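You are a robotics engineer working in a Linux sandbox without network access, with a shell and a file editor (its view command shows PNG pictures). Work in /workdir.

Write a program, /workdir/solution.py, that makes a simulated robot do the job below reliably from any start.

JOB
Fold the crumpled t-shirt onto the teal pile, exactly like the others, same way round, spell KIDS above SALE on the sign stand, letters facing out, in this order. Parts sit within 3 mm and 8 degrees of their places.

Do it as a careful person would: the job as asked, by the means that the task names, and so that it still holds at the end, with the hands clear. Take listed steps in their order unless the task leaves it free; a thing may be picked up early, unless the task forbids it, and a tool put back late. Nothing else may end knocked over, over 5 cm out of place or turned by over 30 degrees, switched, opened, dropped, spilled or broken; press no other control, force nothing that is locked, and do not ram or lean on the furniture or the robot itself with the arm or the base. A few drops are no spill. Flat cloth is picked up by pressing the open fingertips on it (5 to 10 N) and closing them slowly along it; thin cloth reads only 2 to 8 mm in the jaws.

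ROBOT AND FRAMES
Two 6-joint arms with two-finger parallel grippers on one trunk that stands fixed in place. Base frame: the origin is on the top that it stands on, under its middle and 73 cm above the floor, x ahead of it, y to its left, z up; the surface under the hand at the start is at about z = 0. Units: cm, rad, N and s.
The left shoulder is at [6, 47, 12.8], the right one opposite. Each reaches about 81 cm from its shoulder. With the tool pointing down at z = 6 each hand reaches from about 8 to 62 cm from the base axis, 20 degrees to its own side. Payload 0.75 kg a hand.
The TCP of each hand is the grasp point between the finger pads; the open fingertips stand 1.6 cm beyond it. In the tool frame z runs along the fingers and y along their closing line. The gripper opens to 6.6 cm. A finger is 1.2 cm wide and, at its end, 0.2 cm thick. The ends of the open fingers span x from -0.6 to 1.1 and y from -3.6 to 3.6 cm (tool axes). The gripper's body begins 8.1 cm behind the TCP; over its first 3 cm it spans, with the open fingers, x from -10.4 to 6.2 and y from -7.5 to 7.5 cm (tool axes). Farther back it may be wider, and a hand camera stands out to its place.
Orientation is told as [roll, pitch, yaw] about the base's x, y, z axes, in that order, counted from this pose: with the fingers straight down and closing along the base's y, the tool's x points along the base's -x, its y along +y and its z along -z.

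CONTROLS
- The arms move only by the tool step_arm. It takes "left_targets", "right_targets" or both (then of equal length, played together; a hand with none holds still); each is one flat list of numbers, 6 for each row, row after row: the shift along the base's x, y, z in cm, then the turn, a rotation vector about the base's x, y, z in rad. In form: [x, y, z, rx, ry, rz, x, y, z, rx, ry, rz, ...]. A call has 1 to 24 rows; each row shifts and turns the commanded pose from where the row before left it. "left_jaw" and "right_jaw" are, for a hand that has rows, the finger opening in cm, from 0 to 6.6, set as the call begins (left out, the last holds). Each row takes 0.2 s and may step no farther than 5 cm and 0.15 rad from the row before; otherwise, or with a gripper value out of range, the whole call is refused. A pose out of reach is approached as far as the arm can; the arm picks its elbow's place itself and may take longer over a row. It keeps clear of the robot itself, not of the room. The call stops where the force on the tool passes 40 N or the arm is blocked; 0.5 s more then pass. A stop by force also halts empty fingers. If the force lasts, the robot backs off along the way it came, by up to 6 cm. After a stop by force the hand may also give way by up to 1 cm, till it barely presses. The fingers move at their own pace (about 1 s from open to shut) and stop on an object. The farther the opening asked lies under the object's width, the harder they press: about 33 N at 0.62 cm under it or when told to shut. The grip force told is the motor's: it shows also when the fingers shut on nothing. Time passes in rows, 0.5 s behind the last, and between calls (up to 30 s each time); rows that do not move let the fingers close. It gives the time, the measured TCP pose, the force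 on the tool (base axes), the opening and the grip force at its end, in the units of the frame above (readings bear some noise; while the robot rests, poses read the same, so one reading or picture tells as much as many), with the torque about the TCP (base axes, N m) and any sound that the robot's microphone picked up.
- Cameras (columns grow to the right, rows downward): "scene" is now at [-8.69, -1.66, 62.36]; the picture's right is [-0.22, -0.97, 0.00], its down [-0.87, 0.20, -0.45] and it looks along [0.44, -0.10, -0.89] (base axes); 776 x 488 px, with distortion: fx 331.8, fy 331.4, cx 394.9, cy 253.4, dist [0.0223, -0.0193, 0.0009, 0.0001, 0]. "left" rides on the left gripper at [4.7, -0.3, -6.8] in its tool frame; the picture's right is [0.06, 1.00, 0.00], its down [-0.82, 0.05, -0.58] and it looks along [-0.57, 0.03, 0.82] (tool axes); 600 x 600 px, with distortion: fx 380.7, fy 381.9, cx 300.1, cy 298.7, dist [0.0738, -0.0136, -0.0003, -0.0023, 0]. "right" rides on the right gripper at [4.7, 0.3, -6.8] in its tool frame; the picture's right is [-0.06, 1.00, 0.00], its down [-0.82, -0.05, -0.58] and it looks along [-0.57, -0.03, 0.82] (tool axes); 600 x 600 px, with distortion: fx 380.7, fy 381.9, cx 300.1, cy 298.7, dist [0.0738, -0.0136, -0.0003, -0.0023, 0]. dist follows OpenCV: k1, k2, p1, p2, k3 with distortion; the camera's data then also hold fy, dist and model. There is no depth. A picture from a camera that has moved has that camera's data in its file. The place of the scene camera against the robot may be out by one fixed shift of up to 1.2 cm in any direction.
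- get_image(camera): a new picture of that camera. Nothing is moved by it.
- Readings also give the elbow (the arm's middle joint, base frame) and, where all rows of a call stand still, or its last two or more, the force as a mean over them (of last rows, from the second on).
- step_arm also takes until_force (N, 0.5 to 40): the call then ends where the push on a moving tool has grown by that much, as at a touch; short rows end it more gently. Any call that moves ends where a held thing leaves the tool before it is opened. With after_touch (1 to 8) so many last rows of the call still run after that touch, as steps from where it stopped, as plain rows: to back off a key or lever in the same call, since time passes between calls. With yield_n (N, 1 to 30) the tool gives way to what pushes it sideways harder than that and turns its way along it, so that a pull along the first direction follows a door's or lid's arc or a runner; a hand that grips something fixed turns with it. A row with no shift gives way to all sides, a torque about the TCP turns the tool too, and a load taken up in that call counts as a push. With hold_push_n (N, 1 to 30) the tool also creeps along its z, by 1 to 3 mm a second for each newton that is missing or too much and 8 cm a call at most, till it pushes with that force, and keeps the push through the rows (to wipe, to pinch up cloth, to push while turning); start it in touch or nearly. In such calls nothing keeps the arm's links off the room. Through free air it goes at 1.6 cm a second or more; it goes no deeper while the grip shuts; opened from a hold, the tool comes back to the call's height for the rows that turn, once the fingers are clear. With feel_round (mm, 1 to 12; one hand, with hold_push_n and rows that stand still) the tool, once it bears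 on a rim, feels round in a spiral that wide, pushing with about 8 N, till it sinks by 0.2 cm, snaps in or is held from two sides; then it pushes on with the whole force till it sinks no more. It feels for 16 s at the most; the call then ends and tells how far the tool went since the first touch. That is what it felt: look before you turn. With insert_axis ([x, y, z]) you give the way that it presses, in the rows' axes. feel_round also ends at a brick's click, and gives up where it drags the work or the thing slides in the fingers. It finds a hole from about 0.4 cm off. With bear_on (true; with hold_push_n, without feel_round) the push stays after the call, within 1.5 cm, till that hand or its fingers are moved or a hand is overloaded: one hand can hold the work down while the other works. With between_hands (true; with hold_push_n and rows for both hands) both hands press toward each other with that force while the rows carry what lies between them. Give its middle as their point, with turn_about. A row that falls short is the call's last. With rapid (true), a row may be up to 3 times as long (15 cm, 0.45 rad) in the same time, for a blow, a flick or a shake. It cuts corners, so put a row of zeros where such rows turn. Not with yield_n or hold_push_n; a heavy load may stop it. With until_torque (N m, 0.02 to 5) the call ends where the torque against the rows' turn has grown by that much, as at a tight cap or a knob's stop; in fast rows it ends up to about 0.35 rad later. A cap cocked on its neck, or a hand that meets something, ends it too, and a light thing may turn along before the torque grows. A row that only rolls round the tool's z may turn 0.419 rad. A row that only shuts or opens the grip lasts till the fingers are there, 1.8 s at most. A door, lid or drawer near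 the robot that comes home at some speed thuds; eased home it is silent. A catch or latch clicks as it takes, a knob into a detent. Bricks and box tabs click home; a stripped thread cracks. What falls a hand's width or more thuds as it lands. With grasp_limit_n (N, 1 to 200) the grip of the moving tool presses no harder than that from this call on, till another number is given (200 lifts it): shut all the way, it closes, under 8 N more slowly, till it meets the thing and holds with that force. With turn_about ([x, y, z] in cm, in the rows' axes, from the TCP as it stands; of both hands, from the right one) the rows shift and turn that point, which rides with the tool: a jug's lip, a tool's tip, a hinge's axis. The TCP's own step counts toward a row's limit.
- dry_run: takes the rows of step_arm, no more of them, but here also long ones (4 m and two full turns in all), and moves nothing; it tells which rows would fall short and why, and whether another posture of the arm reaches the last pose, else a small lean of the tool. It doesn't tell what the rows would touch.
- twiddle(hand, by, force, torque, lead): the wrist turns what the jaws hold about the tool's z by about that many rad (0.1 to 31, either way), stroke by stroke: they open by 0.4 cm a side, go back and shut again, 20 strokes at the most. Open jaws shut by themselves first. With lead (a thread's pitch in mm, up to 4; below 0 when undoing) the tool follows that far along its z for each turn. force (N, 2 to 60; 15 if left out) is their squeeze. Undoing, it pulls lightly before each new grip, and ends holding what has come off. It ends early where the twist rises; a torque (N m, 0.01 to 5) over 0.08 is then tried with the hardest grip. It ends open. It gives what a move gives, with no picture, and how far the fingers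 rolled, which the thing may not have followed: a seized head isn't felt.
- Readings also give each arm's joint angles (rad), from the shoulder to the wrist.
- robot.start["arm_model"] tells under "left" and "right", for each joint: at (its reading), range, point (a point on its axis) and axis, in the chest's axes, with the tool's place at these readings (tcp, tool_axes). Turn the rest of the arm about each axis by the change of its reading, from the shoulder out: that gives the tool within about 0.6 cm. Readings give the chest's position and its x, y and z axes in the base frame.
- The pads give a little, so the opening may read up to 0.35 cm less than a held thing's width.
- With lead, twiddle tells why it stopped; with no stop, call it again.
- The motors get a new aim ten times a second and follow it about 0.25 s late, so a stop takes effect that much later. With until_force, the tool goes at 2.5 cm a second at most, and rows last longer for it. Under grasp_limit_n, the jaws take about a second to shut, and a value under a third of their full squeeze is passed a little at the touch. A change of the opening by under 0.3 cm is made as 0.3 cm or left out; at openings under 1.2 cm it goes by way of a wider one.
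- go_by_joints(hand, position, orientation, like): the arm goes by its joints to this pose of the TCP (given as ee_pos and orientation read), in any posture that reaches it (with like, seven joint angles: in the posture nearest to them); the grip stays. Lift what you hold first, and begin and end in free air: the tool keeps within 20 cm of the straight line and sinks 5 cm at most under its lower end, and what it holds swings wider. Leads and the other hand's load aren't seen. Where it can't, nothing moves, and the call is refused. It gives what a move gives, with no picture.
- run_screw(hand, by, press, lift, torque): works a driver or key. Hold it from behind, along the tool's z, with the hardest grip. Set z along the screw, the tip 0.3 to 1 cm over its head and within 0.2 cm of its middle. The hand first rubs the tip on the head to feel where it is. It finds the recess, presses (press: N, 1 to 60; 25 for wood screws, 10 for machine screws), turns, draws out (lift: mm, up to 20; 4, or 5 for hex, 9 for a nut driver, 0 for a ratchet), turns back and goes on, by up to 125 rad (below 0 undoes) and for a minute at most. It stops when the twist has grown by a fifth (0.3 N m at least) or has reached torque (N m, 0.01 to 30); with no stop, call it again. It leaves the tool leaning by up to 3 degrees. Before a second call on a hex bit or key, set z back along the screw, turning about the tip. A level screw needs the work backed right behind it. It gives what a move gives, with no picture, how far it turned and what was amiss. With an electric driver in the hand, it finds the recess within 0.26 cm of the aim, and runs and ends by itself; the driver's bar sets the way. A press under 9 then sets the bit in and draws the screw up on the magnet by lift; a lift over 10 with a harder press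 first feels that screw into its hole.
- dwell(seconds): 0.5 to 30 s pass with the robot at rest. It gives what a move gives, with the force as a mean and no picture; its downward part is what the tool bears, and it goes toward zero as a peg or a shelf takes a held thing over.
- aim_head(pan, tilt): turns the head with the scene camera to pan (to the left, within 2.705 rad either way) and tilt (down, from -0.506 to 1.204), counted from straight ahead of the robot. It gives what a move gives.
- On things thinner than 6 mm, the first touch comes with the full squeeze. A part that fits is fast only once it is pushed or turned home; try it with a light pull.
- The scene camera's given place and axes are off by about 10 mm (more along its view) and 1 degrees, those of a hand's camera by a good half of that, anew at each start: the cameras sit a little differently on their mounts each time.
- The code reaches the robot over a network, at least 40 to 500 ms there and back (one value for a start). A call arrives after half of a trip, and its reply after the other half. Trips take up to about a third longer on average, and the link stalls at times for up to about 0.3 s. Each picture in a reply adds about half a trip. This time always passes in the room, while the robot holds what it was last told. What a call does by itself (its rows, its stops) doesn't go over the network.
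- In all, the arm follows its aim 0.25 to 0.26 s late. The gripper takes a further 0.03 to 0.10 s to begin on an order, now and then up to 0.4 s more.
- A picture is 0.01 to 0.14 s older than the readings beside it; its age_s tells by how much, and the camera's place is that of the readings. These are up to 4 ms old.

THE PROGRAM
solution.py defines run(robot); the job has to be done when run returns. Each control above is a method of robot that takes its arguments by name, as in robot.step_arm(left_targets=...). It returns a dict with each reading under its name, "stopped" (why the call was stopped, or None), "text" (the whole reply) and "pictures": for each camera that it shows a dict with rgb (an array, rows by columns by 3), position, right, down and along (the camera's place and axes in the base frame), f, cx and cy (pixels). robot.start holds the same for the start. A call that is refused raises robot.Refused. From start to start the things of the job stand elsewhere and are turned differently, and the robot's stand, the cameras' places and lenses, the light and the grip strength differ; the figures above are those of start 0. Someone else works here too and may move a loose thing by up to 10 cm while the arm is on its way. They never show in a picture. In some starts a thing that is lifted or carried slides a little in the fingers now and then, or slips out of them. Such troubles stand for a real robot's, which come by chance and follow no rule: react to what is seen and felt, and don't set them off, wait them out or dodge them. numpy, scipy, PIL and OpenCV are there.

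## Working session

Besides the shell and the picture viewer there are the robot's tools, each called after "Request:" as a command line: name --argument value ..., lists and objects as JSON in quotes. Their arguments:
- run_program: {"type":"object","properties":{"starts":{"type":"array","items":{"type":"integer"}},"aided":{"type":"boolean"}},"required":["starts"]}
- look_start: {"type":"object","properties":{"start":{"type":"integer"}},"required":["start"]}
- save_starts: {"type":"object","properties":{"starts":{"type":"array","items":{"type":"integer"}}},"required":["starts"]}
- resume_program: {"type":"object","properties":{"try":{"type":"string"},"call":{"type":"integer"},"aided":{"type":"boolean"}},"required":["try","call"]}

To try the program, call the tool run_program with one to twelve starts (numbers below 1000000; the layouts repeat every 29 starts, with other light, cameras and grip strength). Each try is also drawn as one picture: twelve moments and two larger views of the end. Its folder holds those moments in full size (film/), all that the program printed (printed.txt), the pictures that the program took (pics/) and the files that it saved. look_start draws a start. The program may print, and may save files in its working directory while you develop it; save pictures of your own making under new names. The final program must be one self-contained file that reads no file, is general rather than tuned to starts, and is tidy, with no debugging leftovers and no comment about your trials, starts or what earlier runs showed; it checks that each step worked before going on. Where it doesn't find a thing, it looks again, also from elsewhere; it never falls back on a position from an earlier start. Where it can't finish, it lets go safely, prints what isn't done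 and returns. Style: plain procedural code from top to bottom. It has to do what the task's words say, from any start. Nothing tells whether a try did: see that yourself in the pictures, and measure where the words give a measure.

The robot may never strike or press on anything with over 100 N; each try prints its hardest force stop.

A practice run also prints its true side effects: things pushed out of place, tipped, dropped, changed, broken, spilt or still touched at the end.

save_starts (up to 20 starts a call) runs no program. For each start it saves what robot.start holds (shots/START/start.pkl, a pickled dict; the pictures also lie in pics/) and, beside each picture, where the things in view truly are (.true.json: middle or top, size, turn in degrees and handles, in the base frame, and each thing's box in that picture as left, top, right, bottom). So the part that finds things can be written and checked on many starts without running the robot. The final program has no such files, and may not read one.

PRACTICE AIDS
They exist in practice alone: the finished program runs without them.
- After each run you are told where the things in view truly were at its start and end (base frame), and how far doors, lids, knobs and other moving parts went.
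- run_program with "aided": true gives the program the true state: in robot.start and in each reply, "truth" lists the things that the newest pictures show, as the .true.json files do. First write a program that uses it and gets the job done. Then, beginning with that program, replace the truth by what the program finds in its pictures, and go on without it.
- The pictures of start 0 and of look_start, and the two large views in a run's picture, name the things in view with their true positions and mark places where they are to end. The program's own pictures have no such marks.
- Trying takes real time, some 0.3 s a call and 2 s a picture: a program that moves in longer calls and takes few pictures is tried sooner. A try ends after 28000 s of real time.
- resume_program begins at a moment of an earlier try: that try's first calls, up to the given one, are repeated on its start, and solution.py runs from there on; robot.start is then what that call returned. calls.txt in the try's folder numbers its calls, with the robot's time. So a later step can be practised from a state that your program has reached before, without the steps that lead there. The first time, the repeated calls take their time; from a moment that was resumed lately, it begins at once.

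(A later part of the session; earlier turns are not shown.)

Request:
run_program --starts '[0,3,7,10,14,20,24,28]' --aided true

```text
start 0: the program ran to its end; ended at 761 s after 431 calls; force stops 0; side effects: none; picture: runs/028_start0/film.png
truly, at the start (base frame, cm): teal t-shirt middle [30.2, 1.9, 3.0], its own corners (two of the hem, then the upper outer ends) [[31.0, -5.2, 0.2], [30.4, 0.3, 0.1], [40.4, 5.5, 0.1], [22.7, -4.1, 0.1]], the middle of its top edge [32.9, 10.6, 0.4], 20% lying open; sign stand middle [34.4, 29.4, 2.7], turned 163.0 degrees; letter block middle [39.9, -30.4, 2.0], turned -87.0 degrees; letter block middle [33.1, -35.6, 2.0], turned -87.0 degrees; letter block middle [39.9, -40.8, 2.0], turned -99.0 degrees; letter block middle [33.1, -25.2, 2.0], turned -83.0 degrees; letter block middle [27.0, -39.8, 1.5], turned -26.0 degrees; letter block middle [39.3, -36.9, 2.0], turned -88.0 degrees; letter block middle [33.1, -30.4, 2.0], turned -99.0 degrees; letter block middle [39.9, -25.2, 2.0], turned -99.0 degrees; letter tray middle [36.5, -33.0, 0.6], turned -90.0 degrees; orange shorts middle [56.7, -37.9, 3.6], its own corners (two of the hem, then the upper outer ends) [[61.5, -41.9, 0.5], [59.5, -30.9, 0.5], [61.8, -29.2, 3.0], [65.8, -42.2, 0.9]], the middle of its top edge [57.5, -29.4, 4.9], 19% lying open; sorting tub middle [56.5, -37.0, 3.0], turned -90.0 degrees
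truly, at the end (base frame, cm): teal t-shirt middle [34.7, 54.4, 5.5], its own corners (two of the hem, then the upper outer ends) [[47.1, 56.1, 4.9], [31.2, 42.7, 3.4], [36.9, 46.1, 5.5], [29.4, 60.7, 5.2]], the middle of its top edge [44.5, 60.2, 4.1], 29% lying open; sign stand middle [10.1, 25.9, 2.7], turned -91.0 degrees; letter block middle [39.9, -30.4, 2.0], turned -87.0 degrees; letter block middle [33.1, -35.6, 2.0], turned -87.0 degrees; letter block middle [39.9, -40.8, 2.0], turned -99.0 degrees; letter block middle [33.1, -25.2, 2.0], turned -83.0 degrees; letter block middle [27.0, -39.8, 1.5], turned -26.0 degrees; letter block middle [39.3, -36.9, 2.0], turned -88.0 degrees; letter block middle [33.1, -30.4, 2.0], turned -99.0 degrees; letter block middle [39.9, -25.2, 2.0], turned -99.0 degrees; folded teal t-shirt middle [34.5, 51.9, 3.1], turned -92.0 degrees; folded teal t-shirt middle [34.8, 51.4, 1.0], turned -92.0 degrees; letter tray middle [36.5, -33.0, 0.6], turned -90.0 degrees; orange shorts middle [56.7, -37.9, 3.6], its own corners (two of the hem, then the upper outer ends) [[61.5, -41.9, 0.5], [59.5, -30.9, 0.5], [61.8, -29.2, 3.0], [65.8, -42.2, 0.9]], the middle of its top edge [57.5, -29.4, 4.9], 19% lying open

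start 3: the program ran to its end; ended at 896 s after 524 calls; force stops 1, the hardest at 40 N; side effects: none; picture: runs/028_start3/film.png
truly, at the start (base frame, cm): teal t-shirt middle [32.8, -4.9, 3.0], its own corners (two of the hem, then the upper outer ends) [[32.0, 2.2, 0.2], [32.6, -3.3, 0.1], [22.6, -8.5, 0.1], [40.3, 1.1, 0.1]], the middle of its top edge [30.1, -13.6, 0.4], 20% lying open; sign stand middle [36.2, 25.8, 2.7], turned -87.0 degrees; letter block middle [39.9, -35.4, 2.0], turned -87.0 degrees; letter block middle [33.1, -40.6, 2.0], turned -87.0 degrees; letter block middle [39.9, -45.8, 2.0], turned -99.0 degrees; letter block middle [33.1, -30.2, 2.0], turned -83.0 degrees; letter block middle [27.8, -43.1, 1.5], turned -61.0 degrees; letter block middle [39.9, -40.6, 2.0], turned -83.0 degrees; letter block middle [33.1, -35.4, 2.0], turned -99.0 degrees; letter block middle [39.9, -30.2, 2.0], turned -99.0 degrees; folded teal t-shirt middle [31.9, 46.6, 3.1], turned -88.0 degrees; folded teal t-shirt middle [32.3, 46.3, 1.0], turned -89.0 degrees; letter tray middle [36.5, -38.0, 0.6], turned -90.0 degrees; sorting tub middle [56.5, 42.0, 3.0], turned -90.0 degrees; orange shorts middle [56.7, -42.9, 3.6], its own corners (two of the hem, then the upper outer ends) [[61.5, -46.9, 0.5], [59.5, -35.9, 0.5], [61.8, -34.2, 3.0], [65.8, -47.2, 0.9]], the middle of its top edge [57.5, -34.4, 4.9], 19% lying open; sorting tub middle [56.5, -42.0, 3.0], turned -90.0 degrees
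truly, at the end (base frame, cm): teal t-shirt middle [28.3, -3.9, 0.7], its own corners (two of the hem, then the upper outer ends) [[48.1, -20.3, 0.2], [47.3, 9.2, 0.4], [22.8, 16.5, 1.8], [20.3, -27.0, 1.6]], the middle of its top edge [27.3, -3.0, 0.6], 69% lying open; sign stand middle [11.4, 26.4, 2.7], turned -90.0 degrees; letter block middle [39.9, -35.4, 2.0], turned -87.0 degrees; letter block middle [33.1, -40.6, 2.0], turned -87.0 degrees; letter block middle [39.9, -45.8, 2.0], turned -99.0 degrees; letter block middle [33.1, -30.2, 2.0], turned -83.0 degrees; letter block middle [27.8, -43.1, 1.5], turned -61.0 degrees; letter block middle [39.9, -40.6, 2.0], turned -83.0 degrees; letter block middle [33.1, -35.4, 2.0], turned -99.0 degrees; letter block middle [39.9, -30.2, 2.0], turned -99.0 degrees; folded teal t-shirt middle [31.9, 46.6, 3.1], turned -88.0 degrees; folded teal t-shirt middle [32.3, 46.3, 1.0], turned -89.0 degrees; letter tray middle [36.5, -38.0, 0.6], turned -90.0 degrees; orange shorts middle [56.7, -42.9, 3.6], its own corners (two of the hem, then the upper outer ends) [[61.5, -46.9, 0.5], [59.5, -35.9, 0.5], [61.8, -34.2, 3.0], [65.8, -47.2, 0.9]], the middle of its top edge [57.5, -34.4, 4.9], 19% lying open; sorting tub middle [56.5, 42.0, 3.0], turned -90.0 degrees; sorting tub middle [56.5, -42.0, 3.0], turned -90.0 degrees

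start 7: the program ran to its end; ended at 448 s after 273 calls; force stops 0; side effects: none; picture: runs/028_start7/film.png
truly, at the start (base frame, cm): teal t-shirt middle [30.2, -8.1, 3.0], its own corners (two of the hem, then the upper outer ends) [[31.0, -15.2, 0.2], [30.4, -9.7, 0.1], [40.4, -4.5, 0.1], [22.7, -14.1, 0.1]], the middle of its top edge [32.9, 0.6, 0.4], 20% lying open; sign stand middle [31.8, 18.2, 2.7], turned -34.0 degrees; letter block middle [37.7, -41.7, 2.0], turned 80.0 degrees; letter block middle [33.1, -45.6, 2.0], turned -87.0 degrees; letter block middle [39.9, -50.8, 2.0], turned -99.0 degrees; letter block middle [33.1, -35.2, 2.0], turned -83.0 degrees; letter block middle [25.7, -50.7, 1.5], turned -174.0 degrees; letter block middle [39.9, -45.6, 2.0], turned -83.0 degrees; letter block middle [33.1, -40.4, 2.0], turned -99.0 degrees; letter block middle [39.9, -35.2, 2.0], turned -99.0 degrees; folded teal t-shirt middle [32.3, 42.5, 3.1], turned -89.0 degrees; folded teal t-shirt middle [32.5, 42.1, 1.0], turned -90.0 degrees; sorting tub middle [60.3, 36.1, 3.0], turned -95.0 degrees; letter tray middle [36.5, -43.0, 0.6], turned -90.0 degrees; orange shorts middle [56.7, -47.9, 3.6], its own corners (two of the hem, then the upper outer ends) [[61.5, -51.9, 0.5], [59.5, -40.9, 0.5], [61.8, -39.2, 3.0], [65.8, -52.2, 0.9]], the middle of its top edge [57.5, -39.4, 4.9], 19% lying open
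truly, at the end (base frame, cm): teal t-shirt middle [30.9, -2.5, 0.7], its own corners (two of the hem, then the upper outer ends) [[51.8, -16.7, 0.3], [48.7, 15.3, 0.2], [17.5, 19.3, 1.6], [22.7, -27.0, 1.9]], the middle of its top edge [30.3, -2.0, 0.6], 72% lying open; sign stand middle [9.6, 25.5, 2.7], turned -92.0 degrees; letter block middle [37.7, -41.7, 2.0], turned 80.0 degrees; letter block middle [33.1, -45.6, 2.0], turned -87.0 degrees; letter block middle [39.9, -50.8, 2.0], turned -99.0 degrees; letter block middle [33.1, -35.2, 2.0], turned -83.0 degrees; letter block middle [25.7, -50.7, 1.5], turned -174.0 degrees; letter block middle [39.9, -45.6, 2.0], turned -83.0 degrees; letter block middle [33.1, -40.4, 2.0], turned -99.0 degrees; letter block middle [39.9, -35.2, 2.0], turned -99.0 degrees; folded teal t-shirt middle [32.3, 42.5, 3.1], turned -89.0 degrees; folded teal t-shirt middle [32.5, 42.1, 1.0], turned -90.0 degrees; letter tray middle [36.5, -43.0, 0.6], turned -90.0 degrees; orange shorts middle [56.7, -47.9, 3.6], its own corners (two of the hem, then the upper outer ends) [[61.5, -51.9, 0.5], [59.5, -40.9, 0.5], [61.8, -39.2, 3.0], [65.8, -52.2, 0.9]], the middle of its top edge [57.5, -39.4, 4.9], 19% lying open

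start 10: the program ran to its end; ended at 455 s after 229 calls; force stops 2, the hardest at 50 N; side effects: none; picture: runs/028_start10/film.png
truly, at the start (base frame, cm): teal t-shirt middle [30.2, 1.9, 3.0], its own corners (two of the hem, then the upper outer ends) [[31.0, -5.2, 0.2], [30.4, 0.3, 0.1], [40.4, 5.5, 0.1], [22.7, -4.1, 0.1]], the middle of its top edge [32.9, 10.6, 0.4], 20% lying open; sign stand middle [35.3, 30.7, 2.7], turned -79.0 degrees; letter block middle [39.9, -30.4, 2.0], turned -87.0 degrees; letter block middle [33.1, -35.6, 2.0], turned -87.0 degrees; letter block middle [39.9, -40.8, 2.0], turned -99.0 degrees; letter block middle [33.1, -25.2, 2.0], turned -83.0 degrees; letter block middle [25.6, -35.7, 1.5], turned 48.0 degrees; letter block middle [39.9, -35.6, 2.0], turned -83.0 degrees; letter block middle [31.5, -30.7, 2.0], turned -23.0 degrees; letter block middle [39.9, -25.2, 2.0], turned -99.0 degrees; letter tray middle [36.5, -33.0, 0.6], turned -90.0 degrees; orange shorts middle [56.7, -37.9, 3.6], its own corners (two of the hem, then the upper outer ends) [[61.5, -41.9, 0.5], [59.5, -30.9, 0.5], [61.8, -29.2, 3.0], [65.8, -42.2, 0.9]], the middle of its top edge [57.5, -29.4, 4.9], 19% lying open; sorting tub middle [56.5, -37.0, 3.0], turned -90.0 degrees
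truly, at the end (base frame, cm): teal t-shirt middle [30.4, -3.8, 0.9], its own corners (two of the hem, then the upper outer ends) [[48.2, -21.0, 0.2], [47.7, 7.5, 0.6], [21.9, 19.8, 2.2], [19.6, -24.4, 1.4]], the middle of its top edge [30.1, -3.9, 0.9], 65% lying open; sign stand middle [9.2, 25.7, 2.7], turned -88.0 degrees; letter block middle [39.9, -30.4, 2.0], turned -87.0 degrees; letter block middle [33.1, -35.6, 2.0], turned -87.0 degrees; letter block middle [39.9, -40.8, 2.0], turned -99.0 degrees; letter block middle [33.1, -25.2, 2.0], turned -83.0 degrees; letter block middle [25.6, -35.7, 1.5], turned 48.0 degrees; letter block middle [39.9, -35.6, 2.0], turned -83.0 degrees; letter block middle [31.5, -30.7, 2.0], turned -23.0 degrees; letter block middle [39.9, -25.2, 2.0], turned -99.0 degrees; folded teal t-shirt middle [31.9, 52.5, 3.1], turned -89.0 degrees; folded teal t-shirt middle [32.1, 52.0, 1.0], turned -90.0 degrees; letter tray middle [36.5, -33.0, 0.6], turned -90.0 degrees; orange shorts middle [57.3, -37.5, 3.6], its own corners (two of the hem, then the upper outer ends) [[61.7, -42.1, 0.5], [61.0, -30.9, 0.5], [63.5, -29.5, 2.9], [65.9, -42.9, 0.9]], the middle of its top edge [59.2, -29.1, 4.9], 19% lying open

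start 14: the program ran to its end; ended at 412 s after 252 calls; force stops 0; side effects: none; picture: runs/028_start14/film.png
truly, at the start (base frame, cm): teal t-shirt middle [30.2, 1.9, 3.0], its own corners (two of the hem, then the upper outer ends) [[31.0, -5.2, 0.2], [30.4, 0.3, 0.1], [40.4, 5.5, 0.1], [22.7, -4.1, 0.1]], the middle of its top edge [32.9, 10.6, 0.4], 20% lying open; sign stand middle [33.4, 31.4, 2.7], turned -91.0 degrees; letter block middle [39.9, -30.4, 2.0], turned -87.0 degrees; letter block middle [35.4, -36.5, 2.0], turned -107.0 degrees; letter block middle [39.9, -40.8, 2.0], turned -99.0 degrees; letter block middle [33.1, -25.2, 2.0], turned -83.0 degrees; letter block middle [33.1, -40.8, 2.0], turned -83.0 degrees; letter block middle [39.9, -35.6, 2.0], turned -83.0 degrees; letter block middle [36.0, -31.4, 2.0], turned -85.0 degrees; letter block middle [39.9, -25.2, 2.0], turned -99.0 degrees; letter tray middle [36.5, -33.0, 0.6], turned -90.0 degrees; orange shorts middle [56.7, -37.9, 3.6], its own corners (two of the hem, then the upper outer ends) [[61.5, -41.9, 0.5], [59.5, -30.9, 0.5], [61.8, -29.2, 3.0], [65.8, -42.2, 0.9]], the middle of its top edge [57.5, -29.4, 4.9], 19% lying open; sorting tub middle [56.5, -37.0, 3.0], turned -90.0 degrees
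truly, at the end (base frame, cm): teal t-shirt middle [32.8, -0.8, 0.6], its own corners (two of the hem, then the upper outer ends) [[54.9, 13.0, 0.2], [54.6, -16.8, 1.3], [24.8, -18.8, 0.1], [24.4, 12.2, 0.1]], the middle of its top edge [15.1, -1.2, 0.4], 86% lying open; sign stand middle [8.1, 28.2, 2.7], turned -84.0 degrees; letter block middle [39.9, -30.4, 2.0], turned -87.0 degrees; letter block middle [35.4, -36.5, 2.0], turned -107.0 degrees; letter block middle [39.9, -40.8, 2.0], turned -99.0 degrees; letter block middle [33.1, -25.2, 2.0], turned -83.0 degrees; letter block middle [33.1, -40.8, 2.0], turned -83.0 degrees; letter block middle [39.9, -35.6, 2.0], turned -83.0 degrees; letter block middle [36.0, -31.4, 2.0], turned -85.0 degrees; letter block middle [39.9, -25.2, 2.0], turned -99.0 degrees; folded teal t-shirt middle [32.3, 51.3, 3.1], turned -89.0 degrees; folded teal t-shirt middle [32.5, 50.9, 1.0], turned -90.0 degrees; letter tray middle [36.5, -33.0, 0.6], turned -90.0 degrees; orange shorts middle [56.7, -37.9, 3.6], its own corners (two of the hem, then the upper outer ends) [[61.5, -41.9, 0.5], [59.5, -30.9, 0.5], [61.8, -29.2, 3.0], [65.8, -42.2, 0.9]], the middle of its top edge [57.5, -29.4, 4.9], 19% lying open

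start 20: the program ran to its end; ended at 294 s after 174 calls; force stops 9, the hardest at 41 N; side effects: none; picture: runs/028_start20/film.png
truly, at the start (base frame, cm): teal t-shirt middle [27.8, -4.9, 3.0], its own corners (two of the hem, then the upper outer ends) [[27.0, 2.2, 0.2], [27.6, -3.3, 0.1], [17.6, -8.5, 0.1], [35.3, 1.1, 0.1]], the middle of its top edge [25.1, -13.6, 0.4], 20% lying open; sign stand middle [32.5, 26.5, 2.7], turned -90.0 degrees; letter block middle [34.9, -35.4, 2.0], turned -87.0 degrees; letter block middle [28.1, -40.6, 2.0], turned -87.0 degrees; letter block middle [34.9, -45.8, 2.0], turned -99.0 degrees; letter block middle [28.1, -30.2, 2.0], turned -83.0 degrees; letter block middle [20.2, -36.5, 1.5], turned 123.0 degrees; letter block middle [34.9, -40.6, 2.0], turned -83.0 degrees; letter block middle [28.1, -35.4, 2.0], turned -99.0 degrees; letter block middle [34.9, -30.2, 2.0], turned -99.0 degrees; letter tray middle [31.5, -38.0, 0.6], turned -90.0 degrees; orange shorts middle [51.7, -42.9, 3.6], its own corners (two of the hem, then the upper outer ends) [[56.5, -46.9, 0.5], [54.5, -35.9, 0.5], [56.8, -34.2, 3.0], [60.8, -47.2, 0.9]], the middle of its top edge [52.5, -34.4, 4.9], 19% lying open; sorting tub middle [51.5, -42.0, 3.0], turned -90.0 degrees
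truly, at the end (base frame, cm): teal t-shirt middle [35.0, 2.9, 3.1], its own corners (two of the hem, then the upper outer ends) [[29.5, -2.5, 0.2], [43.8, -9.3, 0.2], [37.0, 8.5, 0.1], [32.4, 8.8, 0.7]], the middle of its top edge [32.7, 6.6, 2.0], 21% lying open; sign stand middle [9.7, 25.7, 2.7], turned -94.0 degrees; letter block middle [34.9, -35.4, 2.0], turned -87.0 degrees; letter block middle [28.1, -40.6, 2.0], turned -87.0 degrees; letter block middle [34.9, -45.8, 2.0], turned -99.0 degrees; letter block middle [28.1, -30.2, 2.0], turned -83.0 degrees; letter block middle [20.2, -36.5, 1.5], turned 123.0 degrees; letter block middle [34.9, -40.6, 2.0], turned -83.0 degrees; letter block middle [28.1, -35.4, 2.0], turned -99.0 degrees; letter block middle [34.9, -30.2, 2.0], turned -99.0 degrees; folded teal t-shirt middle [29.2, 47.0, 3.1], turned -89.0 degrees; folded teal t-shirt middle [29.5, 46.5, 1.0], turned -90.0 degrees; letter tray middle [31.5, -38.0, 0.6], turned -90.0 degrees; orange shorts middle [51.7, -42.9, 3.6], its own corners (two of the hem, then the upper outer ends) [[56.5, -46.9, 0.5], [54.5, -35.9, 0.5], [56.8, -34.2, 3.0], [60.8, -47.2, 0.9]], the middle of its top edge [52.5, -34.4, 4.9], 19% lying open; sorting tub middle [51.5, -42.0, 3.0], turned -90.0 degrees

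start 24: the program ran to its end; ended at 368 s after 216 calls; force stops 0; side effects: none; picture: runs/028_start24/film.png
truly, at the start (base frame, cm): teal t-shirt middle [32.8, -9.9, 3.0], its own corners (two of the hem, then the upper outer ends) [[32.0, -2.8, 0.2], [32.6, -8.3, 0.1], [22.6, -13.5, 0.1], [40.3, -3.9, 0.1]], the middle of its top edge [30.1, -18.6, 0.4], 20% lying open; sign stand middle [35.5, 20.9, 2.7], turned -5.0 degrees; letter block middle [39.1, -38.9, 2.0], turned -85.0 degrees; letter block middle [32.4, -44.3, 2.0], turned -85.0 degrees; letter block middle [39.4, -49.3, 2.0], turned -97.0 degrees; letter block middle [32.1, -33.9, 2.0], turned -81.0 degrees; letter block middle [32.6, -49.5, 2.0], turned -81.0 degrees; letter block middle [39.2, -44.1, 2.0], turned -81.0 degrees; letter block middle [34.4, -38.5, 2.0], turned 129.0 degrees; letter block middle [38.9, -33.7, 2.0], turned -97.0 degrees; folded teal t-shirt middle [32.5, 41.0, 3.1], turned -82.0 degrees; letter tray middle [35.7, -41.6, 0.6], turned -88.0 degrees; folded teal t-shirt middle [33.0, 41.1, 1.0], turned -84.0 degrees; orange shorts middle [56.7, -47.9, 3.6], its own corners (two of the hem, then the upper outer ends) [[61.5, -51.9, 0.5], [59.5, -40.9, 0.5], [61.8, -39.2, 3.0], [65.8, -52.2, 0.9]], the middle of its top edge [57.5, -39.4, 4.9], 19% lying open; sorting tub middle [56.5, -47.0, 3.0], turned -90.0 degrees; sorting tub middle [62.4, 32.4, 3.0], turned -92.0 degrees
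truly, at the end (base frame, cm): teal t-shirt middle [32.4, 41.9, 5.2], its own corners (two of the hem, then the upper outer ends) [[40.1, 52.1, 2.7], [41.2, 30.4, 0.2], [39.2, 33.3, 2.8], [30.4, 53.1, 5.1]], the middle of its top edge [43.3, 43.1, 3.0], 34% lying open; sign stand middle [8.9, 24.7, 2.7], turned -84.0 degrees; letter block middle [39.1, -38.9, 2.0], turned -85.0 degrees; letter block middle [32.4, -44.3, 2.0], turned -85.0 degrees; letter block middle [39.4, -49.3, 2.0], turned -97.0 degrees; letter block middle [32.1, -33.9, 2.0], turned -81.0 degrees; letter block middle [32.6, -49.5, 2.0], turned -81.0 degrees; letter block middle [39.2, -44.1, 2.0], turned -81.0 degrees; letter block middle [34.4, -38.5, 2.0], turned 129.0 degrees; letter block middle [38.9, -33.7, 2.0], turned -97.0 degrees; folded teal t-shirt middle [31.1, 42.0, 3.1], turned -73.0 degrees; folded teal t-shirt middle [31.5, 41.5, 1.0], turned -74.0 degrees; letter tray middle [35.7, -41.6, 0.6], turned -88.0 degrees; orange shorts middle [56.7, -47.9, 3.6], its own corners (two of the hem, then the upper outer ends) [[61.5, -51.9, 0.5], [59.5, -40.9, 0.5], [61.8, -39.2, 3.0], [65.8, -52.2, 0.9]], the middle of its top edge [57.5, -39.4, 4.9], 19% lying open; sorting tub middle [56.5, -47.0, 3.0], turned -90.0 degrees

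start 28: the program ran to its end; ended at 586 s after 352 calls; force stops 0; side effects: none; picture: runs/028_start28/film.png
truly, at the start (base frame, cm): teal t-shirt middle [30.2, -8.1, 3.0], its own corners (two of the hem, then the upper outer ends) [[31.0, -15.2, 0.2], [30.4, -9.7, 0.1], [40.4, -4.5, 0.1], [22.7, -14.1, 0.1]], the middle of its top edge [32.9, 0.6, 0.4], 20% lying open; sign stand middle [33.4, 18.8, 2.7], turned -150.0 degrees; letter block middle [37.6, -39.9, 2.0], turned 37.0 degrees; letter block middle [35.9, -44.8, 2.0], turned 63.0 degrees; letter block middle [39.9, -50.8, 2.0], turned -99.0 degrees; letter block middle [33.1, -35.2, 2.0], turned -83.0 degrees; letter block middle [24.8, -49.8, 1.5], turned -142.0 degrees; letter block middle [39.9, -45.6, 2.0], turned -83.0 degrees; letter block middle [33.1, -40.4, 2.0], turned -99.0 degrees; letter block middle [39.9, -35.2, 2.0], turned -99.0 degrees; folded teal t-shirt middle [33.2, 40.6, 3.1], turned -92.0 degrees; folded teal t-shirt middle [33.4, 39.9, 1.0], turned -93.0 degrees; sorting tub middle [60.1, 34.8, 3.0], turned -94.0 degrees; letter tray middle [36.5, -43.0, 0.6], turned -90.0 degrees; orange shorts middle [56.7, -47.9, 3.6], its own corners (two of the hem, then the upper outer ends) [[61.5, -51.9, 0.5], [59.5, -40.9, 0.5], [61.8, -39.2, 3.0], [65.8, -52.2, 0.9]], the middle of its top edge [57.5, -39.4, 4.9], 19% lying open; sorting tub middle [56.5, -47.0, 3.0], turned -90.0 degrees
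truly, at the end (base frame, cm): teal t-shirt middle [31.8, -2.4, 0.8], its own corners (two of the hem, then the upper outer ends) [[47.6, -15.6, 0.1], [48.8, 14.8, 0.4], [18.4, 17.3, 0.1], [24.9, -23.7, 1.0]], the middle of its top edge [34.6, -1.4, 1.4], 64% lying open; sign stand middle [9.9, 24.8, 2.7], turned -93.0 degrees; letter block middle [37.6, -39.9, 2.0], turned 37.0 degrees; letter block middle [35.9, -44.8, 2.0], turned 63.0 degrees; letter block middle [39.9, -50.8, 2.0], turned -99.0 degrees; letter block middle [33.1, -35.2, 2.0], turned -83.0 degrees; letter block middle [24.8, -49.8, 1.5], turned -142.0 degrees; letter block middle [39.9, -45.6, 2.0], turned -83.0 degrees; letter block middle [33.1, -40.4, 2.0], turned -99.0 degrees; letter block middle [39.9, -35.2, 2.0], turned -99.0 degrees; folded teal t-shirt middle [33.2, 40.6, 3.1], turned -92.0 degrees; folded teal t-shirt middle [33.4, 39.9, 1.0], turned -93.0 degrees; letter tray middle [36.5, -43.0, 0.6], turned -90.0 degrees; orange shorts middle [56.7, -47.9, 3.6], its own corners (two of the hem, then the upper outer ends) [[61.5, -51.9, 0.5], [59.5, -40.9, 0.5], [61.8, -39.2, 3.0], [65.8, -52.2, 0.9]], the middle of its top edge [57.5, -39.4, 4.9], 19% lying open; sorting tub middle [56.5, -47.0, 3.0], turned -90.0 degrees
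```

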